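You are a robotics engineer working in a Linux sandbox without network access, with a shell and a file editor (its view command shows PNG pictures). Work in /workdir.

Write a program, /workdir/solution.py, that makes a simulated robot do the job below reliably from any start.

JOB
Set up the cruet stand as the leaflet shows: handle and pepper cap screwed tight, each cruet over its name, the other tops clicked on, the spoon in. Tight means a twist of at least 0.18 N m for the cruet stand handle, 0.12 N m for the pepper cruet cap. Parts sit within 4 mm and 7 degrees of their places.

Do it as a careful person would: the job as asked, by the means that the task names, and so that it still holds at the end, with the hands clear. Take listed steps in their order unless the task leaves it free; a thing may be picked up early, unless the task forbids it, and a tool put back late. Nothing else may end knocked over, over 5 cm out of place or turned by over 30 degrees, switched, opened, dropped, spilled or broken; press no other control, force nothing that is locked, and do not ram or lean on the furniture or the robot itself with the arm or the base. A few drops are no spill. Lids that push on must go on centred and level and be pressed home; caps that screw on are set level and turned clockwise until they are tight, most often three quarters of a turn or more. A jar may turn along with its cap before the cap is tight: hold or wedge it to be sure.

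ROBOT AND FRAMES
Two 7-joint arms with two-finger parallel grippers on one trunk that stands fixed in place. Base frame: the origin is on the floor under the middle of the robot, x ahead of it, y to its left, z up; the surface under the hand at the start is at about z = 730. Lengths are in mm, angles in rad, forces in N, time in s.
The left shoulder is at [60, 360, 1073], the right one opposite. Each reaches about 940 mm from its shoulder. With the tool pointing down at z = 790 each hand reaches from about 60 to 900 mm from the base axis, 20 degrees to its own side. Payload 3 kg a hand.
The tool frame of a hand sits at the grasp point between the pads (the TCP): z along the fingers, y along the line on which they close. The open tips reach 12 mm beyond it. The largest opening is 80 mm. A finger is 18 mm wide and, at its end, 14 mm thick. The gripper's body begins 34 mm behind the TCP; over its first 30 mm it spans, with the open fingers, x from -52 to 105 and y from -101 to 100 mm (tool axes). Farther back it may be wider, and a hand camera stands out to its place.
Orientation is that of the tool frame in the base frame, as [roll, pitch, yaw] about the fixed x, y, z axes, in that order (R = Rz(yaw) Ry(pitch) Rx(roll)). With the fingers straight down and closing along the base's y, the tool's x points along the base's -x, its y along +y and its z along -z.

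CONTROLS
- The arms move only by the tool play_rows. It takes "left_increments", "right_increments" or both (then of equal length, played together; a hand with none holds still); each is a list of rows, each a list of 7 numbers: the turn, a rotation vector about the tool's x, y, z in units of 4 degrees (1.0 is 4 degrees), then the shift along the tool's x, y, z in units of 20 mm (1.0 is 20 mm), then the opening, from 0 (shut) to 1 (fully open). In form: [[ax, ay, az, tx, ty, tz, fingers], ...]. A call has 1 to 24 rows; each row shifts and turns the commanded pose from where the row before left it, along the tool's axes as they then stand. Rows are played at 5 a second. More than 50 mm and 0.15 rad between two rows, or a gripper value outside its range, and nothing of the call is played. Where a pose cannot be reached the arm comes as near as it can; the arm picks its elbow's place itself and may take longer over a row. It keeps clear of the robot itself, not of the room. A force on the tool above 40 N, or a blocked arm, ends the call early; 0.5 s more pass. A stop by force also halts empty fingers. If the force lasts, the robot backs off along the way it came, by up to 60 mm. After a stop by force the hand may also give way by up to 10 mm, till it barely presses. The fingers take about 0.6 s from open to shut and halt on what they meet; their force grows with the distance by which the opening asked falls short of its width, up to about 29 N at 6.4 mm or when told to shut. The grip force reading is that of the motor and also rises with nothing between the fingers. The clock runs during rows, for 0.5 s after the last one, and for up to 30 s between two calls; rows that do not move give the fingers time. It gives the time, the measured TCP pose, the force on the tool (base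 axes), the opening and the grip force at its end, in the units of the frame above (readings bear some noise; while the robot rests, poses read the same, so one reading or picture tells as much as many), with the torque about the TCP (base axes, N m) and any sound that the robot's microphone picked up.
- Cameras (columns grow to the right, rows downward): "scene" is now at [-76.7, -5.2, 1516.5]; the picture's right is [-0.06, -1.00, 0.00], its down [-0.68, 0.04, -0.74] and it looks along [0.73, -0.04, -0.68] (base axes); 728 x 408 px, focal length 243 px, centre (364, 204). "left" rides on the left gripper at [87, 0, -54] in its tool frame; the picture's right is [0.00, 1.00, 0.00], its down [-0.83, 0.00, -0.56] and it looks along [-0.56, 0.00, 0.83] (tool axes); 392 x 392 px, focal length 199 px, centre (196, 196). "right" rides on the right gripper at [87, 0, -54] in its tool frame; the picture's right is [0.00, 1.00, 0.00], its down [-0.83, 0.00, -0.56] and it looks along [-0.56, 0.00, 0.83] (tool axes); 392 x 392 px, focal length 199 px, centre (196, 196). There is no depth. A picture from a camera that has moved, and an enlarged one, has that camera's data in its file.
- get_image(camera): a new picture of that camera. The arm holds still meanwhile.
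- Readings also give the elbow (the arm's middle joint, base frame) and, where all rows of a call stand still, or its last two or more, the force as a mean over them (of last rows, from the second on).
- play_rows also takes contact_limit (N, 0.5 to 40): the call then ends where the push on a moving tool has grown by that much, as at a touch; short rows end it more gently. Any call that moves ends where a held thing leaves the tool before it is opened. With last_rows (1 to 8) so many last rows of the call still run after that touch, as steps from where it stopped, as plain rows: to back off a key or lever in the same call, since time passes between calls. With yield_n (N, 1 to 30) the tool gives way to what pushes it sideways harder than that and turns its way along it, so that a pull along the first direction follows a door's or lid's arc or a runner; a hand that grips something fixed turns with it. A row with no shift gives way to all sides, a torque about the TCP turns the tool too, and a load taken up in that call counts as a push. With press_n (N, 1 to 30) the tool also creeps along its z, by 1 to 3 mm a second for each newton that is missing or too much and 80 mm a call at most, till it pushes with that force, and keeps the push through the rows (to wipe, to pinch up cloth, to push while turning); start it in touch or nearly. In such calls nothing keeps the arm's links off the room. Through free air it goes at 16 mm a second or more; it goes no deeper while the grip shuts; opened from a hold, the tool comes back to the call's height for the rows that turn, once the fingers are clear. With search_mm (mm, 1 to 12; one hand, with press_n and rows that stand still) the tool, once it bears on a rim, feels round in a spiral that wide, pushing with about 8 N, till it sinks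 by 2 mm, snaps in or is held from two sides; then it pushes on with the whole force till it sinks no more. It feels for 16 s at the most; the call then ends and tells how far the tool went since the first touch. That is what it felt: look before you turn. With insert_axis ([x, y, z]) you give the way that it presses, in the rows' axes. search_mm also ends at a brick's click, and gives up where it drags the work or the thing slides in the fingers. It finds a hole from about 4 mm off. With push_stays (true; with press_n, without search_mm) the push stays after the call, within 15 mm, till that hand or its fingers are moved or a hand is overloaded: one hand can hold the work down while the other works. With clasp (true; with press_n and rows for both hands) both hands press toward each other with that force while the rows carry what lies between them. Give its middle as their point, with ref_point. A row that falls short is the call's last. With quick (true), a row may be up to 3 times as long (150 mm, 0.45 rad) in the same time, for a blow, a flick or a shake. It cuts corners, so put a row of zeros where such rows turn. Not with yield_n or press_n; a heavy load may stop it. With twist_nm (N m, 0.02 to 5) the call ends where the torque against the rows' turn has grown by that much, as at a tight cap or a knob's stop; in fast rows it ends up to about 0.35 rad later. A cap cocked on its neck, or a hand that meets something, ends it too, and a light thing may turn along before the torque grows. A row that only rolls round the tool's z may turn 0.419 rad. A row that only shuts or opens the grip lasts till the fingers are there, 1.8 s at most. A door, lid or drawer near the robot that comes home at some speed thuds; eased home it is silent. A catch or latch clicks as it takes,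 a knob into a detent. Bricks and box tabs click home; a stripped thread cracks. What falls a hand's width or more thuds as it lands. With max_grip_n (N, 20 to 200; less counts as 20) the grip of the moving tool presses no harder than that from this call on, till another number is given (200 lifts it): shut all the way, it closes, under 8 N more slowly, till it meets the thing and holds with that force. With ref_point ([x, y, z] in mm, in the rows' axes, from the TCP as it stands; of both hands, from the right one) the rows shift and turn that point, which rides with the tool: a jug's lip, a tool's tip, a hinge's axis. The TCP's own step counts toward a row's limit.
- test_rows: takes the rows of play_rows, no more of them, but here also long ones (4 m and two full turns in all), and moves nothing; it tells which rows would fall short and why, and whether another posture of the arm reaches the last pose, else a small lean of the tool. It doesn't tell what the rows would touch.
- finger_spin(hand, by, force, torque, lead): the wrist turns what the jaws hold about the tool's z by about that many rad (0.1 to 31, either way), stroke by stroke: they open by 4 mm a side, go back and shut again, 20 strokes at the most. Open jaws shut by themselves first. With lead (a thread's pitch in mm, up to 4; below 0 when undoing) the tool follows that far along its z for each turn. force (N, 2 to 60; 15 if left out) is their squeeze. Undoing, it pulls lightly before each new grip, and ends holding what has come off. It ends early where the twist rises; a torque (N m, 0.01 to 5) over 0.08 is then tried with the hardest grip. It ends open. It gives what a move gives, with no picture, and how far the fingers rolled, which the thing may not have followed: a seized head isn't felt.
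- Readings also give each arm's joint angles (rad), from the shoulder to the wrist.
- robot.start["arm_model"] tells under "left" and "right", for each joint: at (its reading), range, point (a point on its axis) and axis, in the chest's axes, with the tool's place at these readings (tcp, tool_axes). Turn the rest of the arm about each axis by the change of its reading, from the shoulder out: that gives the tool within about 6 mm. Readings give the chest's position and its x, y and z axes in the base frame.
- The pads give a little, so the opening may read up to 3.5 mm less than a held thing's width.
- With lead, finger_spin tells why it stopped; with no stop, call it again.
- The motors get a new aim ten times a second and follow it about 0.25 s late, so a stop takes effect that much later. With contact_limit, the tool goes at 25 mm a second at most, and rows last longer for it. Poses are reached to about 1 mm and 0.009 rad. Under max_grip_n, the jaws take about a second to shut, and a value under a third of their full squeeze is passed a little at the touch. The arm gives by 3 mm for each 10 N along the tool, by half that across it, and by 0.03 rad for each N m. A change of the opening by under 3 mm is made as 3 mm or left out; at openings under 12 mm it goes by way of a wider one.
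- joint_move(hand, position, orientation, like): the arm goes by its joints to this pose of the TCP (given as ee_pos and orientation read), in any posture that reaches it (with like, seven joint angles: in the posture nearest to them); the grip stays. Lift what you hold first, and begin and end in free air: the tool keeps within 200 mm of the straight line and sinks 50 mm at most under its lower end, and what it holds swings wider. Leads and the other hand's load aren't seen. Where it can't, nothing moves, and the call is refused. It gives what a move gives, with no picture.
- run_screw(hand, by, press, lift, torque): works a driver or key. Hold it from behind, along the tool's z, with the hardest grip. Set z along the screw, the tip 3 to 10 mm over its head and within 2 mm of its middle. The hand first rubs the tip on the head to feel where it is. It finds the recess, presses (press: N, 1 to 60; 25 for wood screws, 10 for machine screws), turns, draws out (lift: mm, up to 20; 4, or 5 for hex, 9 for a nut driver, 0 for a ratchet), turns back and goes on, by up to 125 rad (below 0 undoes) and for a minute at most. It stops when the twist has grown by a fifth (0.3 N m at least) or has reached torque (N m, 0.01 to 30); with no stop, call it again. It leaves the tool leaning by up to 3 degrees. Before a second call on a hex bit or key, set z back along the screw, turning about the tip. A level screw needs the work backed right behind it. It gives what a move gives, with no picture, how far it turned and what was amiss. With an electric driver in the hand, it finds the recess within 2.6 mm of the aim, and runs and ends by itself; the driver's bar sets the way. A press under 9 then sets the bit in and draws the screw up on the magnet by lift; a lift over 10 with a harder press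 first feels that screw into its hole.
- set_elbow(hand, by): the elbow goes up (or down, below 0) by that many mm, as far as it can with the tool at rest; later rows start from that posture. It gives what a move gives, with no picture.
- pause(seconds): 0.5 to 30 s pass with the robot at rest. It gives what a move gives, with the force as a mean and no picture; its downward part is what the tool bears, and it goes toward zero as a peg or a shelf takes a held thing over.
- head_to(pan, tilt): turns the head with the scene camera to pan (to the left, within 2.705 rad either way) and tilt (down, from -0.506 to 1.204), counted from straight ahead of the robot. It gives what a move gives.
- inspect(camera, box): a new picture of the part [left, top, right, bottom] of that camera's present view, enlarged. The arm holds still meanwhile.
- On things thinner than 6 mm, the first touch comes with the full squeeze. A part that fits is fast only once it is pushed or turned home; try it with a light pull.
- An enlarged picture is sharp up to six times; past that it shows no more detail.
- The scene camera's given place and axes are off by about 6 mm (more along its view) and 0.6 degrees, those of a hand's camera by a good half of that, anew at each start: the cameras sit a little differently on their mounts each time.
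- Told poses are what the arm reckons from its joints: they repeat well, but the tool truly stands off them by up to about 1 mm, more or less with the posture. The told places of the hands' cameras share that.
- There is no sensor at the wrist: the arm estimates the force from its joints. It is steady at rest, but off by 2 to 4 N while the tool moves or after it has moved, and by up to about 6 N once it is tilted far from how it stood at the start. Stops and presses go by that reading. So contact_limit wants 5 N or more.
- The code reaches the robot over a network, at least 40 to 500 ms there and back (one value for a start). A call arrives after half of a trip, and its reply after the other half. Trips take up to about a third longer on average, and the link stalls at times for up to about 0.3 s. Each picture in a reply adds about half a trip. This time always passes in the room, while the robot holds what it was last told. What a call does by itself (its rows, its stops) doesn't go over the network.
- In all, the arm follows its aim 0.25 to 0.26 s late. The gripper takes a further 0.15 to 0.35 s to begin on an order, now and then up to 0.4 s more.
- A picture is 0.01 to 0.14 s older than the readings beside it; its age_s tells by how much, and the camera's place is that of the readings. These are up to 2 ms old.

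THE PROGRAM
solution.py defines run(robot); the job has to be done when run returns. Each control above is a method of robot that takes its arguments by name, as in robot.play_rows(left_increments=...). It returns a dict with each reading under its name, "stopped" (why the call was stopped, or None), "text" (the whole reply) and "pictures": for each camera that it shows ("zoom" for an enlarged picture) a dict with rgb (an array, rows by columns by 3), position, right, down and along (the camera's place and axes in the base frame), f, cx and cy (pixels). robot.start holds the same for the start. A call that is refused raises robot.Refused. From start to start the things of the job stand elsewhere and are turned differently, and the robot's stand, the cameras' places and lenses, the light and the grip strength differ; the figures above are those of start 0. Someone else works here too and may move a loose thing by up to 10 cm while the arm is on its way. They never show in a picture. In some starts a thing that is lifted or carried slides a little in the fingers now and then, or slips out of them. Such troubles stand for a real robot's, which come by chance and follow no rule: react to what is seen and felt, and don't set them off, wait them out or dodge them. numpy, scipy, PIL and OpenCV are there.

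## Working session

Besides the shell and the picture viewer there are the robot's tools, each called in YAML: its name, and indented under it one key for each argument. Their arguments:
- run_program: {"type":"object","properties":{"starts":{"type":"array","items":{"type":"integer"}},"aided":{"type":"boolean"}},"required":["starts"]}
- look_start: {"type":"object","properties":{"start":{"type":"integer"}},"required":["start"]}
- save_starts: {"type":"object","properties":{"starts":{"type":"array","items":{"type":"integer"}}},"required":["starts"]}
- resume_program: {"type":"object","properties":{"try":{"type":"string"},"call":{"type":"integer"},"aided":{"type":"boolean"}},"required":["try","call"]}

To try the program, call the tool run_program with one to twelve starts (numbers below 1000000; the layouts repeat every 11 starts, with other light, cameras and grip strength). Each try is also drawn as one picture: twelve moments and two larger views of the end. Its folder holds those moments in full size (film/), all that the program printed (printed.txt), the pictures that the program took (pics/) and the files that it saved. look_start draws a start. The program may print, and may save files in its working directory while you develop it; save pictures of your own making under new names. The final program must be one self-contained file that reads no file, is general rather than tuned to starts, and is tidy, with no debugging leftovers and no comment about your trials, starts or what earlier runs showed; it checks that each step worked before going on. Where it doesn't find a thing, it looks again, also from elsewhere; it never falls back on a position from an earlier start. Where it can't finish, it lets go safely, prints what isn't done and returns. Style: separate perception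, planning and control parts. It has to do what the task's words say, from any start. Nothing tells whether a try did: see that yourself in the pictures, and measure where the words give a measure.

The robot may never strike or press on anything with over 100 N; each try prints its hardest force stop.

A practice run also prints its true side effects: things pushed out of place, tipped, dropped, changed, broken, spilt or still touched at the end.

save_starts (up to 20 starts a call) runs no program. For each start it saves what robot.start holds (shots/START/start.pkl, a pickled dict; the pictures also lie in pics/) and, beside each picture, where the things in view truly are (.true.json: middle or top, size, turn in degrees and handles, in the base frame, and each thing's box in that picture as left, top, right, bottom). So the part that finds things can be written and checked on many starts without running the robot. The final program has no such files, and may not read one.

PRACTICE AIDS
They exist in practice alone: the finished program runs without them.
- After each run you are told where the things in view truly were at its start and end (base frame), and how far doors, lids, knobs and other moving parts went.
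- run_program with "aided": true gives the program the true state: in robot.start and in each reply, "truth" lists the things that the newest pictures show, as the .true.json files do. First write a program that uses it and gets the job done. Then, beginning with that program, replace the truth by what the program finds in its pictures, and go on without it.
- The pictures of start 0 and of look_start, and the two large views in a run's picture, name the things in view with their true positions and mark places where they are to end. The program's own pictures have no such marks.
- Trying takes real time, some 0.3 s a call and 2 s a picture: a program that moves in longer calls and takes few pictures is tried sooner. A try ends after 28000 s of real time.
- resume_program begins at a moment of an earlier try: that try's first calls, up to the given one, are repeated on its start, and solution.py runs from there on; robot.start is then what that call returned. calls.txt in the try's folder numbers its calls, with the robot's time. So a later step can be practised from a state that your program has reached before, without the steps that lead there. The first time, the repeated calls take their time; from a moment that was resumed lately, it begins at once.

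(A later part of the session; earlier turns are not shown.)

```bash
cd /workdir && cat src/f_handling.py src/g_job.py
```

```text
# =============================================================================
# Handling: looking for things, taking them and putting them in place
# =============================================================================

SEARCH_ORDER = ("frame", "mustard lid", "oil stopper", "vinegar stopper", "oil cruet",
                "vinegar cruet", "handle", "spoon", "mustard cruet", "pepper cap", "pepper cruet")
FIRST_LIFT = 30.0


class Handler:
    """Joins perception, planning and control into checked actions; a failed check is a Mishap."""

    def __init__(self, robot):
        link = Link(robot)
        self.arms = {hand: Arm(link, hand) for hand in HANDS}
        self.planner, self.scene = Planner(robot.start), Scene()
        self.parked = set()

    # ---- getting about

    def arm(self, hand):
        """The arm of a hand, once the other one is out of its way."""
        self.park(*(other for other in HANDS if other != hand))
        self.parked.discard(hand)
        return self.arms[hand]

    def park(self, *hands):
        for hand in [hand for hand in hands if hand not in self.parked]:
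            self.swing(self.arms[hand], placed(pointing(0, 20, 180), (500, HANDS[hand] * 450, 1150)))
            self.parked.add(hand)

    def ways(self, arm, start, end):
        return self.planner.crossings(arm.hand, start, end, arm.width, self.scene.obstacles(),
                                      self.scene.load(arm.hand))

    def swing(self, arm, pose, then=None):
        """Rises and goes by the joints to a high pose, in a posture that suits the next one."""
        kinematics, high = self.planner.arms[arm.hand], staging(arm.hand, arm.tool)
        above = raised(arm.tool, high[2, 3] - arm.tool[2, 3])
        arm.try_way(next(self.ways(arm, arm.tool, high), [above, high]))
        if arm.tool[2, 3] < high[2, 3] - 60:
            arm.swing(high, kinematics.best(high, arm.joints)[0][0])
        near = arm.joints if then is None else kinematics.best(then)[0][0]
        joints = kinematics.best(pose, near)[0][0]
        if not arm.swing(pose, joints):
            plain = placed(pointing(0, 0), (520, HANDS[arm.hand] * 200, pose[2, 3] + 30))
            arm.swing(plain, kinematics.best(plain, (joints + arm.joints) / 2)[0][0])
            if not (arm.swing(pose, joints) or arm.swing(pose)):
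                self.planner.shunned.append((arm.hand, pose if then is None else then))
                raise Mishap(f"the {arm.hand} arm found no way by its joints")

    def travel(self, arm, goal, *then):
        """Takes a hand over everything to a pose, in a posture that can go on to further poses."""
        kinematics, high = self.planner.arms[arm.hand], staging(arm.hand, goal)
        lowest = min((goal, *then), key=lambda pose: pose[2, 3])
        onward = [*then, goal, *next(self.ways(arm, goal, high), [])]
        for afresh in (False, True):
            if afresh:
                self.swing(arm, high, lowest)
            elif not kinematics.keeps_posture(arm.joints, arm.tool, goal):
                continue
            way = next((way for way in islice(self.ways(arm, arm.tool, goal), 2)
                        if arm.can_follow(way + onward * (not afresh) + list(then) * afresh)), None)
            if way:
                arm.follow(way)
                if afresh or kinematics.room(arm.joints) > 0.12:
                    return
        self.planner.shunned.append((arm.hand, lowest))
        raise Mishap(f"the {arm.hand} arm found no way")

    # ---- looking

    def look(self, arm, point, radius):
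        return arm.look(point, radius, self.scene.load(arm.hand))

    def get_bearings(self, attempt):
        """Finds base, board and leaflet from high up, and calibrates both cameras on the base."""
        scene, views = self.scene, []
        for hand, side in HANDS.items():
            arm, place = self.arms[hand], (640 - 50 * attempt, side * (300 - 30 * attempt), 1150)
            self.swing(arm, placed(pointing(0, 20, 180), place))
            views.append(self.look(arm, np.array([place[0], 0, TABLE_HEIGHT]), 1000))
            arm.follow([placed(pointing(0, 55, 180), place)])
            views.append(self.look(arm, np.array([place[0], 0, TABLE_HEIGHT]), 1000))
        self.parked.clear()
        scene.poses.clear()
        base = find_large("base", views[::2], [], ((450, -350), (1000, 350)),
                          TABLE_HEIGHT + BOARD_THICKNESS)
        if base.support < 0.4:
            raise Mishap("the base was not found")
        for view in views[::2]:
            balance(view.camera, view, fit(Body(BASE, base.pose), [view], [], LEVEL).pose)
        for name, centre, reach in (("board", 0 * X, 160), ("leaflet", 240 * X, 160)):
            found = find_large(name, views, [], square(base.pose[:3, 3] + centre, reach), TABLE_HEIGHT)
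            if found.support < LEAST_SUPPORT:
                raise Mishap(f"the {name} was not found")
            scene.poses[name] = found.pose @ turn(UP, 180 * (found.pose[0, 0] < 0))
        scene.poses["base"] = base.pose
        floor = np.mean([self.calibrate(hand) for hand in HANDS])
        for name, level in (("base", 0), ("board", BOARD_THICKNESS), ("leaflet", BOARD_THICKNESS)):
            scene.poses[name][2, 3] = floor - level
            if level:
                scene.poses[name] = fit(scene.body(name), views, [], LEVEL, (10,) + FAR).pose

    def calibrate(self, hand):
        """Calibrates a hand's camera, and gives the height of the board's top."""
        scene, arm = self.scene, self.arm(hand)
        for _ in range(3):
            middle, views = scene.poses["base"][:3, 3] + PLATE * UP, []
            poses = calibration_poses(arm.camera, HANDS[hand], middle)
            for pose in compress(poses, self.planner.workable(hand, poses, 80, scene.obstacles())):
                self.travel(arm, pose)
                views.append(self.look(arm, middle, 85))
            if len(views) > 4:
                base = fit(scene.body("base"), views[:1], [], LEVEL, (12,) + FAR).pose
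                balance(arm.camera, views[0], base)
                base, agreed = calibrate(arm.camera, views, base)
                if agreed:
                    scene.poses["base"] = base
                    return base[2, 3]
            arm.camera.error, arm.camera.gain = np.eye(4), np.ones(3, np.float32)
            self.find_stand(hand)
        raise Mishap(f"the {hand} camera could not be calibrated")

    def survey(self, names, margin=0):
        """Pictures the whole board and its surroundings, and searches there for parts."""
        scene, views = self.scene, []
        middle = scene.poses["board"][:3, 3] + BOARD_THICKNESS * UP
        for hand, side in HANDS.items():
            arm, attitude = self.arm(hand), pointing(0, 25, 180)
            for x, y in ((-20 - margin, 330), (-70 + margin / 2, 70)):
                eye = middle + (x, side * y, 470)
                self.travel(arm, placed(attitude, eye - (attitude @ arm.camera.mount)[:3, 3]))
                views += [self.look(arm, middle + (x, side * y, 0), 160 + margin)
                          for x, y in product((-110, 150), (110, 380))]
        scene.refit_board(views)
        if not scene.track_stand(views):
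            scene.find_stand(views)
        region = middle[:2] - (230, 480) - margin, middle[:2] + (260, 480) + margin
        for name in names:
            scene.poses.pop(name, None)
        for name in names:
            scene.find(name, views, region)

    def overview(self, point, radius, hand=None):
        """Two pictures of a place from above."""
        scene = self.scene
        hands = sorted(HANDS, key=lambda one: 120 * (one in self.parked) - HANDS[one] * point[1])
        for hand in [scene.held.hand] if scene.held else [hand] if hand else hands:
            arm = self.arms[hand]
            for poses in overview_poses(arm.camera, point):
                if self.planner.workable(hand, poses, 80, scene.obstacles()).all():
                    views = []
                    for pose in sorted(poses, key=lambda one: np.linalg.norm(one - arm.tool)):
                        self.travel(self.arm(hand), pose)
                        views.append(self.look(arm, point, radius))
                    return views
        raise Mishap("no hand can look there")

    def find_stand(self, hand=None):
        if not self.scene.find_stand(self.overview(self.scene.centre("base"), 200, hand)):
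            raise Mishap("the stand was not found")

    def study(self, name):
        """Finds a loose part anew, and its neighbours if they have moved; gives the pictures."""
        scene = self.scene
        for margin in (0, 0, 40, 80):
            if name not in scene.poses:
                self.survey([name], margin)
            if name in scene.poses:
                centre = scene.centre(name)
                views = self.overview(centre, 150)
                if not scene.find(name, views, square(centre, 140), leaning=True):
                    del scene.poses[name]
                elif np.linalg.norm(scene.centre(name) - centre) < 40:
                    for other in scene.loose():
                        if other != name and not scene.still_there(other, views):
                            scene.find(other, views, square(scene.centre(other), 130))
                    return views
        raise Mishap(f"the {name} was not found")

    # ---- taking and leaving

    def reach_for(self, move, views):
        """Brings the open fingers round a part, with two more looks at it on the way."""
        scene, arm, name = self.scene, self.arm(move.hand), move.name
        part, planned, ready = scene.parts[name], scene.poses[name], drawn_back(move.source, RUN_UP)
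        arm.open_to(move.width + 2 * PLAY)
        self.travel(arm, raised(ready, 85), ready, move.source, raised(move.source, 90))
        for pose in (raised(ready, 85), ready):
            arm.follow([pose])
            views = views + [self.look(arm, scene.centre(name), part.shape.radius + 20)]
            if not scene.refit(name, views):
                raise Mishap(f"the {name} is no longer where it was")
        tool = carried_along(part, move.source, planned, scene.poses[name])
        if hand_gaps(tool[None], arm.opening, scene.obstacles(name))[0] < 1:
            raise Mishap(f"the {name} lies otherwise than it seemed")
        arm.follow([drawn_back(tool, RUN_UP - 10), drawn_back(tool, 8)], 5, contact_limit=8)
        arm.follow([tool], 4, contact_limit=8)
        return tool

    def lift(self, arm, name, width, tool):
        """Shuts the fingers on a part and lifts it a little; gives a picture of it."""
        arm.shut_on(width)
        self.scene.held = Held(name, arm.hand, inverse(tool) @ self.scene.poses[name], width)
        arm.follow([raised(tool, FIRST_LIFT)], 8)
        return self.check_load(arm)

    def pick_up(self, move, views):
        self.lift(self.arms[move.hand], move.name, move.width, self.reach_for(move, views))

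    def check_load(self, arm):
        """Makes sure that the part is still in the hand, and finds how it sits there."""
        held = self.scene.held
        arm.check_width(held.width)
        shape = self.scene.parts[held.name].shape
        view = self.look(arm, carry(arm.tool @ held.grip, shape.centre), shape.radius + 25)
        self.scene.refit_held(view)
        return view

    def let_go(self, arm):
        """Opens the fingers and draws the hand back along them."""
        held, tool = self.scene.held, arm.tool
        self.scene.poses[held.name], self.scene.held = tool @ held.grip, None
        arm.open_to(held.width + 2 * PLAY)
        arm.follow([drawn_back(tool, RUN_UP)], 10)

    def put_down(self, move):
        if not move:
            raise Mishap(f"no spot was found for the {self.scene.held.name}")
        arm, tool = self.arms[move.hand], move.target
        self.travel(arm, raised(tool, 40), tool, drawn_back(tool, RUN_UP))
        self.check_load(arm)
        tool = carried_along(self.scene.parts[move.name], tool, tool @ self.scene.held.grip,
                             move.station.pose)
        arm.follow([raised(tool, 16)], 10)
        arm.try_way([raised(tool, -DROPS[1] - 5)], 2, contact_limit=6)
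        self.let_go(arm)

    def aim(self, arm, views, tool):
        """Looks at the stand and the held part, and gives the tool's pose for the part's seat."""
        scene, name = self.scene, self.scene.held.name
        host = scene.parts[name].host
        arm.check_width(scene.held.width)
        views.append(self.look(arm, scene.seat(name)[:3, 3], 75 if host in scene.on_stand else 55))
        scene.refit_held(views[-1])
        if not scene.track_host(host, views):
            raise Mishap(f"the {host} is no longer where it was")
        return carried_along(scene.parts[name], tool, tool @ scene.held.grip, scene.seat(name))

    def insert(self, move):
        """Lowers the held part toward its seat till it bears; gives the tool's pose for the seat."""
        arm, tool, lift, views = self.arms[move.hand], move.target, move.station.lift, []
        entry, hover, above = (shift(offset) for offset in lift[1:4])
        self.travel(arm, above @ tool, hover @ tool, entry @ tool, tool, drawn_back(tool, RUN_UP))
        for offset in (hover, entry):
            tool = self.aim(arm, views, tool)
            arm.follow([offset @ tool], 10)
        tool = self.aim(arm, views, tool)
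        arm.follow([entry @ tool], 3)
        arm.try_way([raised(tool, -4)], 2, contact_limit=6)
        return tool

    def bring(self, name, stations):
        """Takes a part, by way of other spots if need be, and gives the move to one of the stations."""
        for _ in range(8):
            views = self.study(name)
            wanted = stations()
            move = wanted and self.planner.next_move(name, self.scene, wanted)
            if not move:
                raise Mishap(f"no way was found to handle the {name}")
            self.pick_up(move, views)
            move = self.planner.transfer(move.name, self.scene, [move.station]) or move
            if any(move.station is station for station in wanted):
                return move
            self.put_down(move)
        raise Mishap(f"the {name} did not get there")

    def recover(self):
        """After a mishap: frees the hands, finds the stand again and lays down what is held."""
        scene = self.scene
        if "board" not in scene.poses or "base" not in scene.poses:
            return
        for hand in [hand for hand in HANDS if hand not in self.parked]:
            arm = self.arms[hand]
            arm.rest()
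            if scene.load(hand) and arm.width < 1.5:
                scene.drop(arm.tool)
            if scene.load(hand):
                scene.held = scene.held._replace(width=arm.width + 1)
            else:
                arm.open_to(max(arm.opening, arm.width + 2 * PLAY * (not arm.opening)))
            arm.try_way(self.planner.escape(hand, arm.tool, arm.width, scene.obstacles(),
                                            scene.load(hand), scene.centre("base")), 5, contact_limit=10)
        self.find_stand()
        if scene.held:
            self.check_load(self.arms[scene.held.hand])
            self.put_down(self.planner.clearing(scene.held.name, scene, scene.centre("base")))


# =============================================================================
# The job
# =============================================================================

HANDLE_TWIST, CAP_TWIST = 0.18, 0.12    # N m asked for
SURE, SPARE = 0.05, 0.10                # N m on top: what has to be read, and what is aimed at
BOW_GRIP, BOW_WIDTH = 109.0, 7.6        # height of the fingers on the handle, and its thickness
CAP_WIDTH, CRUET_WIDTH = 34.0, 38.0
ATTEMPTS = 6


class Job:
    """The steps in their order; one that fails its check is tried again."""

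    def __init__(self, robot):
        self.handler = Handler(robot)
        self.scene, self.planner = self.handler.scene, self.handler.planner
        self.done, self.failures = set(), Counter()

    def steps(self):
        def mounting(*names):
            return {f"mount the {name}": partial(self.mount, name) for name in names}

        return {"find the things": self.look_round, "make room": self.make_room,
                **mounting("frame", "handle"), "tighten the handle": self.tighten_handle,
                "set the cap on": self.set_cap_on, "start the cap": self.start_cap,
                "tighten the cap": self.tighten_cap, **mounting(*CRUETS, *TOPS, "spoon"),
                "check the stand": self.review}

    def look_round(self):
        self.handler.get_bearings(self.failures["find the things"] % 3)
        self.handler.survey(SEARCH_ORDER)

    def make_room(self):
        """Brings forward what the stand would hem in later."""
        handler, scene = self.handler, self.scene
        for name in list(self.planner.hemmed_in(scene)):
            views = handler.study(name)
            move = self.planner.clearing(name, scene, scene.centre("base"))
            if move:
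                handler.pick_up(move, views)
                handler.put_down(move)

    def seat_of(self, name):
        scene, part = self.scene, self.scene.parts[name]
        return [seat_station(part, scene.poses[part.host], scene.centre("base"))]

    def set_on(self, name):
        """Takes a part to its seat, presses it home if it clicks, lets go and checks it."""
        handler, scene = self.handler, self.scene
        move = handler.bring(name, partial(self.seat_of, name))
        arm, part = handler.arms[move.hand], scene.parts[name]
        for _ in range(3):
            tool = handler.insert(move)
            short = arm.tool[2, 3] - tool[2, 3]
            print(name, "short", round(short, 1))
            if name in TOPS:
                for force in (10, 18, 26):
                    arm.press(force)
                arm.press(1)
                break
            if short < max(part.depth / 4, 2.5):
                break
            arm.try_way([raised(arm.tool, max(part.depth + 8 - short, 10))], 5)
        else:
            raise Mishap(f"the {name} would not go on")
        handler.let_go(arm)
        views = [handler.look(arm, scene.centre(name), 70)]
        arm.follow([raised(arm.tool, 85)])
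        views.append(handler.look(arm, scene.centre(name), 70))
        scene.track_host(part.host, views)
        if not scene.is_seated(name, views):
            print(f"the {name} does not sit in its place")

    def mount(self, name):
        self.set_on(name)
        self.scene.on_stand.append(name)

    def tighten_handle(self):
        """Turns the bow from above, stroke by stroke, pushing so that the base stays put."""
        handler, scene, arm = self.handler, self.scene, self.handler.arm("right")
        arm.open_to(30)
        seated = False
        for stroke in range(14):
            azimuth = wrap(heading(scene.poses["handle"][:3, 0]) - 50, 180) + 50
            angle = min(180, azimuth + 140)
            tool = placed(pointing(azimuth, 0), scene.seat("handle")[:3, 3] + BOW_GRIP * UP)
            if stroke:
                arm.twist(heading(-arm.tool[:3, 0]) - azimuth, 20)
            else:
                handler.travel(arm, raised(tool, 30), tool, *(tool @ turn(UP, [angle / 2, angle])))
            if not scene.track_stand([handler.look(arm, scene.centre("base"), 90)]):
                raise Mishap("the stand is no longer where it was")
            tool = placed(tool, scene.seat("handle")[:3, 3] + BOW_GRIP * UP)
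            arm.follow([raised(tool, 25), tool], 8, contact_limit=8)
            if seated:
                torque = arm.twist_home(BOW_WIDTH, HANDLE_TWIST + SPARE, 15)
                print("handle", torque)
                seated = torque > 0.08
            else:
                torque, seated = 0, arm.stroke(BOW_WIDTH, angle)
            scene.poses["handle"] = placed(turn(UP, heading(arm.tool[:3, 0])), scene.seat("handle")[:3, 3])
            arm.follow([raised(placed(arm.tool, tool[:3, 3]), 30)], 15)
            if torque > HANDLE_TWIST + SURE:
                scene.poses["handle"] = raised(scene.poses["handle"], -3)
                return
        raise Mishap("the handle did not get tight")

    def stand_free(self):
        """Gets the pepper cruet to stand where a hand can work on it from above; gives pictures."""
        handler, scene, name = self.handler, self.scene, "pepper cruet"
        for _ in range(3):
            views = handler.study(name)
            if self.planner.open_above(scene.poses[name], scene):
                return views
            handler.put_down(handler.bring(name, partial(self.planner.capping_spots, scene)))
        raise Mishap("the pepper cruet does not stand free")

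    def cap_move(self):
        return Move("pepper cruet", "right", CAP_WIDTH, from_above(self.scene.poses["pepper cruet"]))

    def set_cap_on(self):
        self.stand_free()
        self.set_on("pepper cap")

    def start_cap(self):
        """Gives the cap its first turns, and lifts it to see that the cruet comes along."""
        handler, scene, arm = self.handler, self.scene, self.handler.arms["right"]
        views = handler.study("pepper cruet")
        if not scene.is_seated("pepper cap", views, 7.5):
            self.done.remove("set the cap on")
            raise Mishap("the cap is not on the cruet")
        tool = handler.reach_for(self.cap_move(), views)
        for _ in range(3):
            arm.stroke(CAP_WIDTH, CAP_STROKE)
            tool = raised(tool, -1)
            arm.follow([placed(arm.tool, tool[:3, 3] + 10 * UP), raised(tool, 10), tool], 10, 8)
        scene.poses["pepper cap"] = raised(scene.seat("pepper cap"), -3.5)
        view = handler.lift(arm, "pepper cap", CAP_WIDTH, tool)
        if not scene.has_risen("pepper cruet", view, FIRST_LIFT):
            self.done.remove("set the cap on")
            raise Mishap("the cap's thread has not taken")
        scene.parts["pepper cruet"] = CAPPED
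        scene.held = Held("pepper cruet", "right", scene.held.grip @ shift(0, 0, -60), CAP_WIDTH)
        del scene.poses["pepper cap"]

    def tighten_cap(self):
        """Holds the cruet up in the left hand while the right one screws the cap home."""
        handler, scene, name = self.handler, self.scene, "pepper cruet"
        left, right = handler.arms["left"], handler.arms["right"]
        if not scene.held:
            views = self.stand_free()
            handler.pick_up(self.cap_move(), views)
        meeting = self.planner.meeting(scene.held.grip, scene.obstacles())
        if meeting is None:
            raise Mishap("the hands have no room to meet")
        handler.travel(right, meeting)
        handler.check_load(right)
        grip = side_grip(scene.poses[name])
        away = raised(drawn_back(grip, 200), 50)
        left.open_to(70)
        handler.swing(left, away, grip)
        handler.parked.discard("left")
        try:
            left.follow([drawn_back(grip, 70)])
            left.follow([grip], 5, contact_limit=8)
            left.shut_on(CRUET_WIDTH)
            torque = 0
            for _ in range(4):
                if torque < CAP_TWIST + SURE:
                    right.open_to(CAP_WIDTH + 2 * PLAY)
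                    right.spin(CAP_TWIST + SPARE)
                    torque = right.twist_home(CAP_WIDTH, CAP_TWIST + SPARE)
                    print("cap", torque)
        finally:
            right.open_to(0)
            right.rest()
            left.open_to(70)
            left.try_way([drawn_back(left.tool, 70), away])
        if torque < CAP_TWIST + SURE:
            raise Mishap("the cap did not get tight")
        self.done.add("tighten the cap")
        scene.held = scene.held._replace(grip=placed(scene.held.grip, (0, 0, CAP_GRIP - 4)))
        handler.park("left")
        handler.check_load(right)
        handler.put_down(self.planner.transfer(name, scene, self.seat_of(name)))

    def review(self):
        pass

    def run(self):
        steps, troubled = self.steps(), False
        while goals := [goal for goal in steps if goal not in self.done]:
            try:
                if troubled:
                    self.handler.recover()
                troubled = False
                steps[goals[0]]()
                self.done.add(goals[0])
            except Mishap as mishap:
                print(f"While trying to {goals[0]}: {mishap}.")
                troubled = True
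                self.failures[goals[0]] += 1
                if self.failures[goals[0]] >= 1:
                    break
        else:
            self.handler.park(*HANDS)


def run(robot):
    Job(robot).run()
```

```bash
cd /workdir && cat src/b_parts.py src/d_planning.py
```

```text
# =============================================================================
# The things of the job, and the gripper
# =============================================================================

PITCH = 28.28           # each name lies this far from the post, along and across the base
PLATE = 14.0            # height of the base's plate
BOARD_THICKNESS = 12.0
TABLE_HEIGHT = 730.0    # roughly; the pictures tell it exactly
CRUETS = ("oil cruet", "vinegar cruet", "pepper cruet", "mustard cruet")
TOPS = ("oil stopper", "vinegar stopper", "mustard lid")
ORDER = ("frame", "handle", *CRUETS, *TOPS, "spoon")
NAMES = {"oil cruet": (YELLOW, 1, 1), "pepper cruet": (BLACK, 1, -1),
         "mustard cruet": (CREAM, -1, 1), "vinegar cruet": (RED, -1, -1)}


def spot(radius, colour, x, y, z):
    return Turned([(radius + 0.5, 0, STEEL), (radius, 0, colour), (0, 0)], shift(x, y, z))


def cruet(colour, level, *glass):
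    filling = Turned([(0, 3, colour), (level, 3), (level, 40, CLEAR), (19.1, 40, colour),
                      (19.1, 50, CLEAR), (level, 50, colour), (0, 50)])
    return filling, Turned([(0, 0, CLEAR), (17.5, 0), (19, 1.5), (19, 52), *glass])


def stopper(colour, *head):
    return Turned([(0, 0, colour), (4.5, 0), (6.15, 1.7), (6.15, 12), (10, 12), (10, 14.5),
                   (5, 15.5), *head])


def cap(z=0.0):
    holes = [(0, 0)] + [(5.5 * np.cos(a), 5.5 * np.sin(a)) for a in np.arange(6) * np.pi / 3]
    return (Turned([(0, 12, STEEL), (14, 12), (14, 0), (17, 0), (17, 14), (15.5, 19.5),
                    (12, 23.5), (8, 26), (0, 26)], shift(0, 0, z)),
            *(spot(1.2, BLACK, x, y, z + 26) for x, y in holes))


def holder(inner, outer, height, x, y):
    return Turned([(inner, 0, WOOD), (outer, 0), (outer, height), (inner, height), (inner, 0)],
                  shift(x, y, BOARD_THICKNESS))


BOTTLE_NECK = (10.5, 68), (10.5, 84), (7.7, 84), (6.5, 82.5), (6.5, 68), (0, 68)
PEPPER = cruet(BLACK, 17, (13.5, 58), (13.5, 70), (0, 70))
RING = [(19.7, 0, STEEL), (23.5, 0), (23.5, 7.2), (20.7, 7.2), (19.7, 6.2), (19.7, 0)]
BOW = [(19.4 + 3.8 * np.cos(a), 3.8 * np.sin(a), STEEL) for a in np.linspace(0, 2 * np.pi, 13)]

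BASE = Shape(
    Turned([(0, 0, STEEL), (74, 0), (74, 6), (69, PLATE), (12, PLATE), (7.5, 22), (7.5, 38),
            (9, 45), (0, 45)]),
    Block((-5.5, -5.5, 45), (5.5, 5.5, 65), STEEL),
    Turned([(0, 65, STEEL), (3, 65), (3, 80), (0, 80)]),
    *(spot(17.85, colour, i * PITCH, j * PITCH, PLATE + 0.3) for colour, i, j in NAMES.values()))
TABLE = Shape(Block((-600, -900, -40), (600, 900, 0)))
BOARD = Shape(Block((-150, -370, 0), (150, 370, BOARD_THICKNESS), BAIZE))
HOLDERS = Shape(holder(6.5, 14, 12, -60, 150), holder(6.5, 14, 12, -60, 220),
                holder(14.5, 20, 8, -60, -150), holder(6, 13, 44, -60, -310),
                holder(0, 2.5, 14, 100, -145))
LEAFLET = Shape(*(Block((0, -210, 0), (thickness, 210, length), colour,
                        turn(UP, side) @ shift(-96.5, 0, 0) @ turn(Y, 20))
                  for side in (0, 180) for thickness, length, colour in ((1, 282, CREAM), (20, 255, None))))

# anchor: a point deep in the part's colour.  bands: (from, to, radius) where it may be gripped.
# host and seat: what it goes on, and where.  depth: how far it goes in.
# tilts: how it usually rests.  spins: the sides from which it can be gripped.
# length: for a grip from end to end.  grain: how coarse the search for it may be.
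Part = namedtuple("Part", "shape colour anchor tilts bands host seat depth spins length grain",
                  defaults=[(), None, None, 0, range(0, 360, 15), 0, 1])


def on_name(name, shape, anchor, *bands):
    colour, i, j = NAMES[name]
    return Part(Shape(*shape, is_round=True), colour, anchor, (0, 90), bands, "base",
                shift(i * PITCH, j * PITCH, PLATE), 40)


PARTS = {
    "board": Part(BOARD, BAIZE, (0, 0, 0), (0,), grain=7),
    "leaflet": Part(LEAFLET, CREAM, (-96.5, 0, 0), (0,), grain=6),
    "base": Part(BASE, YELLOW, (PITCH + 10, PITCH, PLATE), (0,)),
    "frame": Part(
        Shape(*(Block((5.8, -10.3, 0), (10.3, 10.3, 21), STEEL, turn(UP, 90 * k)) for k in range(4)),
              *(Turned(RING, shift(i * PITCH, j * PITCH, 0)) for _, i, j in NAMES.values()),
              vagueness=0.4),
        STEEL, (0, 8, 20), (0,), [(12, 21, 10.3)], "base", shift(0, 0, 45), 35, (0, 90, 180, 270)),
    "handle": Part(
        Shape(Turned([(0, 0, STEEL), (9, 0), (9, 22), (6.2, 28), (4.9, 36), (4.9, 55), (7.5, 66),
                      (3, 75), (0, 75)]),
              Turned(BOW, shift(0, 0, 92) @ turn(X, 90)), vagueness=0.5),
        STEEL, (0, 0, 12), (92,), [(1, 22, 9), (34, 56, 4.9)], "base",
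        shift(0, 0, 68) @ turn(UP, 125), 12, (90, 270)),
    "oil cruet": on_name("oil cruet", cruet(YELLOW, 16.5, *BOTTLE_NECK), (0, 0, 40),
                         (2, 52, 19.1), (68, 84, 10.5)),
    "vinegar cruet": on_name("vinegar cruet", cruet(RED, 16.5, *BOTTLE_NECK), (0, 0, 40),
                             (2, 52, 19.1), (68, 84, 10.5)),
    "pepper cruet": on_name("pepper cruet", PEPPER, (0, 0, 40), (2, 52, 19.1), (58, 70, 13.5)),
    "mustard cruet": on_name(
        "mustard cruet", [Turned([(0, 0, CREAM), (17.5, 0), (19, 1.5), (19, 64), (15.5, 64),
                                  (14.5, 63, CLEAR), (14.5, 5), (0, 5)])], (17, 0, 60), (2, 64, 19)),
    "oil stopper": Part(
        Shape(stopper(YELLOW, (8.7, 18.5), (11.5, 24.5), (11.5, 31), (6, 37), (0, 37)),
              is_round=True),
        YELLOW, (0, 0, 27), (82, 0), [(24.5, 31, 11.5), (1.7, 9, 6.15)], "oil cruet",
        shift(0, 0, 72), 12, length=37),
    "vinegar stopper": Part(
        Shape(stopper(RED, (10.5, 19), (10.5, 29), (2, 43), (0, 43)), is_round=True),
        RED, (0, 0, 24), (91, 0), [(19, 29, 10.5), (1.7, 9, 6.15)], "vinegar cruet",
        shift(0, 0, 72), 12, length=43),
    "pepper cap": Part(Shape(*cap(), vagueness=0.7), STEEL, (10, 0, 23), (0, 90), [(0, 14, 17)],
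                       "pepper cruet", shift(0, 0, 66), 4),
    "mustard lid": Part(
        Shape(Turned([(5.2, 0, BLUE), (13, 0), (14, 1), (14, 5), (19, 5), (19, 14), (17, 16),
                      (7, 16), (5.2, 14.2), (5.2, 0)]), is_round=True),
        BLUE, (12, 0, 10), (0, 90, 180), [(5, 14, 19)], "mustard cruet", shift(0, 0, 59), 5),
    "spoon": Part(
        Shape(Turned([(0, 0, STEEL), (1.5, 0), (4.2, 5), (4.2, 10), (1.7, 18), (1.7, 34),
                      (4.8, 37), (4.8, 42.5, CREAM), (8.5, 42.5), (8.5, 44.5), (6.4, 47),
                      (6.8, 64), (3, 68), (0, 68)]), is_round=True),
        CREAM, (0, 0, 55), (95,), [(47, 64, 6.7), (17, 33, 2.2), (4, 11, 4.2)], "mustard lid",
        shift(0, 0, -26.5), 42.5),
}
CAPPED = PARTS["pepper cruet"]._replace(shape=Shape(*PEPPER, *cap(60), is_round=True),
                                        bands=[(2, 52, 19.1), (60, 74, 17)])

# In the tool frame; the finger is the one on the +y side, with its pad at y = 0.
FINGER = Shape(Block((-9, 0, -6), (9, 14, 12), BLACK), Block((-10, 0.5, -14), (10, 20, -6), BLACK),
               Block((-10.5, 1, -34), (10.5, 27, -14), BLACK))
PALM = Shape(Block((-21, -101, -70), (21, 101, -34), CREAM), Block((-32, -101, -107), (32, 101, -70)),
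             Block((-52, -17, -77), (0, 17, -43)), Block((70, -20, -80), (105, 20, -45)),
             Block((0, -10, -100), (80, 10, -70)), Block((-44, -90, -165), (44, 90, -107)))


def gripper_bodies(tool, opening):
    return [Body(PALM, tool), *(Body(FINGER, tool @ turn(UP, side) @ shift(0, opening / 2, 0))
                                for side in (0, 180))]



# =============================================================================
# Planning
# =============================================================================

HANDS = {"left": 1, "right": -1}
AMPLE, TIGHT = 12.0, 2.5    # gaps between the robot and other things: plenty, and the least
PLAY = 5.0                  # gap between an open finger and the thing that it takes or leaves
RUN_UP = 50.0               # the open hand comes and goes this far along its fingers
DROPS = (3.0, 10.0)         # how far above the board a thing may be let go: as a rule, and at most
CAP_GRIP, CAP_STROKE = 75.0, 110.0      # the fingers' height on the pepper cruet, and their turn
ARM_RADII = np.array([50, 55, 62, 62, 58, 58, 62])


class Kinematics:
    """The postures of one arm, in closed form for a row of angles of its last joint."""

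    UPPER, FORE, BEND, OFFSET, HAND = 316.0, 384.0, 82.5, 88.0, 207.0

    def __init__(self, start, hand):
        model = start["arm_model"][hand]
        self.shoulder = np.add(start["chest position"], model["point"][0])
        self.limits = np.array(model["range"])
        self.signs = np.where((np.arange(7) % 2 == 0) & (hand == "left"), -1, 1)

    def room(self, joints):
        return np.minimum(joints - self.limits[:, 0], self.limits[:, 1] - joints).min(-1)

    def postures(self, tools, count):
        """Joint angles, room to the joints' limits, wrist, elbow and wrist axis of each."""
        def inner(a, b):
            return dot(a, b)[..., None]

        def swing(a, b, axis):
            return np.arctan2(inner(np.cross(a, b), axis), inner(a, b))

        x, y, z, tcp = (tools[:, None, :3, i] for i in range(4))
        q7 = np.linspace(*self.limits[6], count + 2)[None, 1:-1, None] * self.signs[6]
        side = np.sin(q7) * y - np.cos(q7) * x
        wrist = tcp - self.HAND * z - self.OFFSET * side - self.shoulder
        upper, fore = np.hypot(self.UPPER, self.BEND), np.hypot(self.FORE, self.BEND)
        stretch = (inner(wrist, wrist) - upper ** 2 - fore ** 2) / (2 * upper * fore)
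        q4 = (np.arccos(np.clip(stretch, -1, 1)) + np.arctan2(self.BEND, self.UPPER)
              + np.arctan2(self.BEND, self.FORE))
        along = self.FORE + self.UPPER * np.cos(q4) + self.BEND * np.sin(q4)
        across = self.BEND * np.cos(q4) - self.UPPER * np.sin(q4) - self.BEND
        cosine = along / np.hypot(inner(wrist, z), inner(wrist, side))
        wrist_axis, found = np.cross(side, z), []
        for flip in (1, -1):
            q6 = np.arctan2(inner(wrist, side), inner(wrist, z))
            q6 = (q6 + flip * np.arccos(np.clip(cosine, -1, 1)) + 1.5) % (2 * np.pi) - 1.5
            forearm = np.cos(q6) * z + np.sin(q6) * side
            normal = (wrist - along * forearm) / across
            elbow_axis = np.cross(forearm, normal)
            arm = np.cos(q4) * forearm - np.sin(q4) * normal
            q1, q2 = np.arctan2(arm[..., 1:2], arm[..., :1]), np.arccos(np.clip(arm[..., 2:], -1, 1))
            elbow = self.UPPER * arm + self.BEND * np.cross(elbow_axis, arm)
            for q1, q2 in ((q1, q2), (q1 - np.pi * np.sign(q1), -q2)):
                q3 = swing(np.concatenate([-np.sin(q1), np.cos(q1), 0 * q1], -1), elbow_axis, arm)
                q5 = swing(elbow_axis, wrist_axis, forearm)
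                joints = np.concatenate([q1, q2, q3, q4, q5, q6, q7 + 0 * q1], -1) * self.signs
                room = np.minimum(self.room(joints), q4[..., 0] - 0.55)
                found.append((joints, np.where(np.maximum(stretch, cosine)[..., 0] < 1, room, -1),
                              wrist + self.shoulder, elbow + self.shoulder, wrist_axis))
        return [np.concatenate(field, 1) for field in zip(*found)]

    def best(self, tools, near=None, count=36):
        """The easiest posture for each tool pose: its joints, its room and balls round the arm."""
        tools = np.reshape(tools, (-1, 4, 4))
        joints, room, wrist, elbow, axis = self.postures(tools, count)
        strain = (np.abs(joints) @ [0.2, 0, 0.2, 0, 0.08, 0, 0] - 3 * np.minimum(room, 0.4)
                  - elbow[..., 2] / 500 + 20 * (room < 0.05))
        if near is not None:
            strain += 0.3 * np.abs(joints - near).sum(-1)
        pick = np.arange(len(tools)), strain.argmin(1)
        wrist, elbow, axis = wrist[pick], elbow[pick], axis[pick]
        balls = np.stack([*(tools[:, :3, 3] - back * tools[:, :3, 2] for back in (195, 245)),
                          wrist + 30 * axis, wrist - 30 * axis,
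                          *(wrist + (elbow - wrist) * part for part in (0.2, 0.4, 0.7))], 1)
        return joints[pick], room[pick], balls

    def keeps_posture(self, joints, start, end):
        """Whether the joints can go smoothly along a straight way, and have room at its end."""
        for choices, room in zip(*self.postures(subdivide([start, end], 40, 8), 72)[:2]):
            steps = np.where(room > 0.05, np.abs(choices - joints).max(-1), np.inf)
            if steps.min() > 0.6:
                return False
            joints = choices[(steps - 0.5 * np.minimum(room, 0.4)).argmin()]
        return self.room(joints) > min(0.25, self.best(end)[1][0] - 0.05)


def gripper_points():
    """Points on the shut gripper, the side to which each opens, and the extra room it needs."""
    palm, finger = (np.concatenate([carry(s.place, s.surface(spacing)) for s in shape.solids])
                    for shape, spacing in ((PALM, 15), (FINGER, 6)))
    palm, finger = palm[PALM.distance(palm) > -1], finger[FINGER.distance(finger) > -1]
    side = np.repeat([0, 1, -1], [len(palm), len(finger), len(finger)])
    return np.vstack([palm, finger, finger * (1, -1, 1)]), side, 4.0 * (side == 0)


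HAND_POINTS, HAND_SIDES, HAND_SLACK = gripper_points()


def least_gaps(points, slack, bodies):
    """For each row of points, the least gap to the bodies; the flat ground may come nearer."""
    flat = np.float32(points).reshape(-1, 3)
    slack, columns = np.broadcast_to(slack, points.shape[:-1]).ravel(), flat.T.copy()
    gaps, reach = np.full(len(flat), AMPLE), slack.max() + AMPLE
    low, high = columns.min(1), columns.max(1)
    for shape, pose in bodies:
        corners = carry(pose, shape.corners)
        start, end = corners.min(0) - reach, corners.max(0) + reach
        if (start < high).all() and (end > low).all():
            near = np.flatnonzero((columns[2] < end[2]) & (columns[1] > start[1]) & (
                columns[1] < end[1]) & (columns[0] > start[0]) & (columns[0] < end[0]))
            found = shape.distance(carry(inverse(pose), flat[near])) - slack[near]
            gaps[near] = np.minimum(gaps[near], found + 1.5 * (shape in (BOARD, TABLE)))
    return gaps.reshape(points.shape[:-1]).min(-1)


def hand_gaps(tools, openings, bodies):
    """The least gap between the gripper and the bodies, for each tool pose."""
    halves, gaps = np.broadcast_to(openings, len(tools)) / 2, np.empty(len(tools))
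    for i in range(0, len(tools), 200):
        batch = slice(i, i + 200)
        points = HAND_POINTS + np.multiply.outer(np.outer(halves[batch], HAND_SIDES), Y)
        gaps[batch] = least_gaps(carry(tools[batch], points), HAND_SLACK, bodies)
    return gaps


Grasps = namedtuple("Grasps", "tool width cost")        # the tool's pose in the part's frame
Station = namedtuple("Station", "pose lift")            # a part at rest, and its way up from there
Access = namedtuple("Access", "cost tool joints")       # for each grasp and side, at a station
< truncated lines 273-303 >
...art, host, post):
    """A part's seat on its host; the way up leads away from the stand's post, under the handle."""
    pose = host @ part.seat
    away = (pose[:3, 3] - post) * (1, 1, 0)
    aside = 30 * unit(away) * (np.linalg.norm(away) > 10)
    return Station(pose, np.array([part.depth / 2 * UP, (part.depth + 6) * UP, *(
        aside + (part.depth + rise) * UP for rise in (16, 50, 90, 130))]))


def carried_along(part, tool, old, new):
    """The tool pose for the same grasp once a part is known to be at a new pose."""
    spin, period = heading((inverse(new) @ old)[:3, 0]), part.spins[1] - part.spins[0]
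    if period >= 90:
        spin = period * round(spin / period)
    return new @ turn(UP, spin) @ inverse(old) @ tool


def from_above(cruet):
    """The right hand's pose on the pepper cap at the start of a stroke."""
    return placed(pointing(70, 0), cruet[:3, 3] + CAP_GRIP * UP)


def side_grip(cruet):
    """The left hand's pose on the body of the lifted pepper cruet."""
    return drawn_back(placed(pointing(-75, 105), carry(cruet, 18 * UP)), 3)


def looking_at(camera, point, attitude, distance, aim=(0, -0.18)):
    """The tool pose that shows a point at a distance, at a place in the picture (focal lengths)."""
    mount = attitude @ camera.mount
    return placed(attitude, point - distance * mount[:3, :3] @ unit([*aim, 1]) - mount[:3, 3])


def calibration_poses(camera, side, point):
    views = [(-20, 30, 180, 260), (-85, 40, 180, 270), (15, 55, 180, 270),
             (0, 35, 180, 340, (0.6, -0.3)), (0, 35, 180, 340, (-0.6, -0.3)), (-30, 5, 180, 260),
             (-70, 10, 0, 300), (0, 0, 0, 300)]
    return [looking_at(camera, point, pointing(side * azimuth, lean, roll), *rest)
            for azimuth, lean, roll, *rest in views]


def overview_poses(camera, point):
    """Pairs of tool poses that show a point from above, the closest first."""
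    for lean, distance in ((32, 330), (42, 360), (50, 420), (20, 360)):
        for middle in (0, 0.25, -0.25):
            yield [looking_at(camera, point, pointing(0, lean, 180), distance, (middle + aside, -0.18))
                   for aside in (-0.25, 0.25)]


def staging(hand, tool):
    """A pose high up and near the robot, where an arm may change its posture."""
    x, y, z = tool[:3, 3]
    return placed(tool, (min(x, 570), HANDS[hand] * max(HANDS[hand] * y, -30), max(z, TABLE_HEIGHT + 370)))


class Planner:
    """Chooses hands, grasps, put-down spots, viewpoints and the ways between them."""

    def __init__(self, start):
        self.arms = {hand: Kinematics(start, hand) for hand in HANDS}
        self.known_grasps, self.shunned = {}, []

    def grasps(self, part):
        if part.shape not in self.known_grasps:
            self.known_grasps[part.shape] = grasps_of(part)
        return self.known_grasps[part.shape]

    def strain(self, hand, tools, bodies):
        """An arm's cost and joints at tool poses; no cost is higher than out of reach or blocked."""
        joints, room, balls = self.arms[hand].best(tools, count=12)
        gaps = least_gaps(balls, ARM_RADII, bodies)
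        cost = 4 * np.maximum(0.4 - room, 0) + 0.05 * (AMPLE - gaps)
        for other, tool in self.shunned:
            alike = np.linalg.norm((tools - tool)[:, :3] * (1, 1, 1, 0.02), axis=(1, 2)) < 0.6
            cost += 3 * alike * (other == hand)
        return np.where((room > 0.1) & (gaps > TIGHT), cost, np.inf), joints

    def access(self, part, grasps, station, bodies, wanted=True):
        """How well each hand can take a part from a station, or leave it there, with each grasp."""
        tools = station.pose @ turn(UP, part.spins) @ grasps.tool[:, None]
        count, tools = tools.shape[:2], tools.reshape(-1, 4, 4)
        widths = np.repeat(grasps.width, count[1])
        gaps = np.where(np.repeat(wanted & (grasps.width > 0), count[1]) & (tools[:, 2, 2] < 0.3)
                        & (np.abs(tools[:, 2, 1]) < 0.75), AMPLE, 0)
        itself = [Body(part.shape, station.pose)]
        stages = [(back, 0 * UP, []) for back in (0, 15, 32)]
        stages += [(RUN_UP, rise * UP, itself) for rise in (0, 40, 85)]
        stages += [(0, offset, []) for offset in station.lift]
        for back, offset, more in stages:
            live = np.flatnonzero(gaps > TIGHT)
            gaps[live] = np.minimum(gaps[live], hand_gaps(
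                shift(offset) @ drawn_back(tools[live], back), widths[live] + 2 * PLAY, bodies + more))
        live, found = np.flatnonzero(gaps > TIGHT), {}
        for hand in HANDS:
            cost, joints = np.full(len(tools), np.inf), np.zeros((len(tools), 7))
            if len(live):
                strain, joints[live] = self.strain(hand, tools[live], bodies)
                above, _ = self.strain(hand, raised(drawn_back(tools[live], RUN_UP), 100), [])
                cost[live] = (6 / gaps[live] + 3 * np.abs(tools[live, 2, 1]) + 0.5 * tools[live, 2, 2]
                              + strain + above / 2)
            found[hand] = Access(*(a.reshape(count + a.shape[1:]) for a in (cost, tools, joints)))
        return found

    @staticmethod
    def link(name, grasps, source, target, station):
        """The cheapest move with one hand and one grasp between two stations, if there is any."""
        least, move = np.inf, None
        for hand in source:
            a, b = source[hand], target[hand]
            costs = (grasps.cost[:, None, None] + a.cost[:, :, None] + b.cost[:, None]
                     + 0.2 * np.linalg.norm(a.joints[:, :, None] - b.joints[:, None], axis=-1))
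            i, j, k = np.unravel_index(costs.argmin(), costs.shape)
            if costs[i, j, k] < least:
                least = costs[i, j, k]
                move = Move(name, hand, grasps.width[i], a.tool[i, j], b.tool[i, k], station)
        return move

    @staticmethod
    def spots(part, board, bodies, liking):
        """Stations on free parts of the board; `liking` scores places."""
        places = carry(board, [(x, y, BOARD_THICKNESS) for x in range(-110, 111, 10)
                               for y in range(-320, 321, 10)])
        room = np.min([shape.distance(carry(inverse(pose), places + 8 * UP))
                       for shape, pose in bodies if shape not in (BOARD, TABLE)], 0)
        for drop, tilt in product(DROPS, part.tilts):
            if drop > DROPS[0] and not tilt:
                continue
            needed = 12 + (part.shape.radius if tilt else np.hypot(*part.shape.points.T[:2]).max())
            score = np.where(room > needed, np.minimum(room - needed, 50) + liking(places), -np.inf)
            for _ in range(3 if tilt else 6):
                place = places[score.argmax()]
                if not np.isfinite(score.max()):
                    break
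                score[np.linalg.norm(places - place, axis=1) < 50] = -np.inf
                for azimuth in range(0, 360, 90 if tilt % 180 else 360):
                    pose = shift(place) @ turn(UP, azimuth) @ turn(X, tilt) @ shift(-part.shape.centre)
                    yield Station(lowered(part.shape, pose, place[2] + drop), STRAIGHT_UP)

    def departure(self, name, scene, bodies):
        """The grasps for a part, and the hands' access to it where it is now."""
        part, pose, held = scene.parts[name], scene.poses[name], scene.held
        grasps = self.grasps(part)
        if held:
            tool = turn(UP, -part.spins[0]) @ inverse(held.grip)
            grasps = joined([grasps, Grasps(tool[None], [held.width], [0])])
            cost = np.append(np.full(len(grasps.cost) - 1, np.inf), 0)[:, None]
            tools = np.tile(pose @ inverse(held.grip), (len(cost), 1, 1, 1))
            joints = self.arms[held.hand].best(tools[0])[0]
            return grasps, {held.hand: Access(cost, tools, joints[None])}
        others = [body for body in bodies if body.shape not in (BOARD, TABLE, HOLDERS, LEAFLET)]
        rest = gap(Body(part.shape, pose), others)
        free = all(gap(Body(part.shape, raised(pose, rise)), others) > min(rest, 0) - 1.5
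                   for rise in (5, 12, 25))
        return grasps, self.access(part, grasps, Station(pose, STRAIGHT_UP), bodies, free)

    def transfer(self, name, scene, stations, ignored=()):
        """The next move that takes a part to one of the stations, at once or by way of a spot."""
        part, bodies = scene.parts[name], scene.obstacles(name, *ignored)
        grasps, source = self.departure(name, scene, bodies)
        usable = np.any([np.isfinite(access.cost).any(1) for access in source.values()], 0)
        if not usable.any():
            return None
        for station in stations:
            move = self.link(name, grasps, source, self.access(part, grasps, station, bodies, usable),
                             station)
            if move:
                return move
        target = self.access(part, grasps, stations[0], bodies)
        if not any(np.isfinite(access.cost).any() for access in target.values()):
            return None
        board = scene.poses["board"]
        for spot in self.spots(part, board, bodies,
                               lambda places: -np.abs(places[:, 1]) / 8 - places[:, 0] / 12):
            move = self.link(name, grasps, source, self.access(part, grasps, spot, bodies, usable), spot)
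            rest = Station(lowered(part.shape, spot.pose, board[2, 3] + BOARD_THICKNESS), spot.lift)
            if move and self.link(name, grasps, self.access(part, grasps, rest, bodies), target, None):
                return move
        return None

    def clearing(self, name, scene, *places):
        """A move that takes a part to a spot away from some places."""
        def liking(spots):
            distances = np.linalg.norm(spots[:, None] - np.array(places), axis=-1).min(1)
            return np.minimum(distances, 190) - np.abs(spots[:, 1]) / 10 - spots[:, 0] / 4

        spots = list(self.spots(scene.parts[name], scene.poses["board"], scene.obstacles(name), liking))
        return self.transfer(name, scene, spots) if spots else None

    def next_move(self, name, scene, stations):
        """A move toward the stations, or else one that clears the way for it."""
        move = self.transfer(name, scene, stations)
        if move:
            return move
        places = scene.centre(name), stations[0].pose[:3, 3]
        distances = {other: np.linalg.norm(scene.centre(other) - places, axis=1).min()
                     for other in scene.loose() if other != name}
        near = [other for other in sorted(distances, key=distances.get) if distances[other] < 170]
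        for count in range(1, len(near) + 1):
            if self.transfer(name, scene, stations, near[:count]):
                return next(filter(None, (self.clearing(other, scene, *places)
                                          for other in near[count - 1::-1])), None)
        return None

    def hemmed_in(self, scene):
        """The loose parts that will be hard to get at once the stand is built up to their turn."""
        future = copy(scene)
        future.poses = dict(scene.poses)
        for name in [name for name in ORDER if name in future.loose()]:
            bodies = future.obstacles(name)
            if name != "handle" and "handle" in future.poses:
                bodies.append(Body(PARTS["handle"].shape, future.poses["handle"] @ turn(UP, -35)))
            grasps, source = self.departure(name, future, bodies)
            if sum((grasps.cost[:, None] + access.cost < 5).sum() for access in source.values()) < 3:
                yield name
            if scene.parts[name].host in future.poses:
                future.poses[name] = future.seat(name)

    def open_above(self, pose, scene):
        """Whether the pepper cruet, at a pose, stands where the right hand can turn a cap on it."""
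        tools = from_above(pose) @ turn(UP, np.linspace(0, CAP_STROKE, 6))
        return pose[2, 2] > 0.99 and self.workable(
            "right", [*tools, raised(tools[0], 135), raised(tools[-1], 135)], 44,
            scene.obstacles("pepper cruet", "pepper cap")).all()

    def capping_spots(self, scene):
        """Stations for the pepper cruet that are open above, best to the right of the stand."""
        best = scene.centre("base") + (-90, -160, 0)
        spots = self.spots(scene.parts["pepper cruet"], scene.poses["board"],
                           scene.obstacles("pepper cruet"),
                           lambda places: -np.linalg.norm(places - best, axis=1) / 3)
        return [spot for spot in spots if self.open_above(spot.pose, scene)]

    def meeting(self, grip, bodies):
        """Where the right hand holds the cruet up, and where the left hand then takes its body."""
        for place in ((600, -60, 1010), (540, -60, 1010), (540, -60, 1070), (600, -60, 1090)):
            upper = placed(pointing(60, 0), place)
            lower = side_grip(upper @ grip)
            if self.workable("left", [drawn_back(lower, back) for back in (0, 70, 150)], 70, bodies).all():
                return upper
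        return None

    def escape(self, hand, tool, opening, bodies, load, post):
        """The freest way up and away from where a hand is."""
        aside, back = shift(30 * unit((tool[:3, 3] - post) * (1, 1, 0))), drawn_back(tool, RUN_UP)
        ways = [[back, raised(back, 60)]] * (not load) + [[raised(tool, 90)]]
        ways += [[raised(tool, rise), *(aside @ raised(tool, rise + more) for more in (10, 50))]
                 for rise in (5, 20, 46)]
        return max(ways, key=lambda way: np.minimum(6, self.gaps_along(
            hand, subdivide([tool, *way], 6, 8), opening, bodies, load)).min().round())

    def gaps_along(self, hand, tools, opening, bodies, load=None):
        """The least gap that arm, gripper and load leave to the bodies at each of the tool poses."""
        balls = self.arms[hand].best(tools, count=12)[2]
        gaps = np.minimum(hand_gaps(tools, opening, bodies), least_gaps(balls, ARM_RADII, bodies))
        if load:
            gaps = np.minimum(gaps, least_gaps(
                carry(tools @ load.pose, load.shape.points[::5]), 0, bodies))
        return gaps

    def crossings(self, hand, start, end, opening, bodies, load):
        """Ways up, across and down between two tool poses that keep clear, the lowest first."""
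        low = min(start[2, 3], end[2, 3])
        for height in np.arange(low, max(low, TABLE_HEIGHT + 370) + 60, 30):
            way = [raised(pose, max(height - pose[2, 3], 0)) for pose in (start, end)]
            if self.gaps_along(hand, subdivide(way[:1] + way, 20, 8), opening, bodies, load).min() > 9:
                yield way + [end]

    def workable(self, hand, tools, opening, bodies):
        """Which of the tool poses an arm reaches with plenty of room."""
        tools = np.array(tools)
        return np.isfinite(self.strain(hand, tools, bodies)[0]) & (hand_gaps(tools, opening, bodies) > 9)
```

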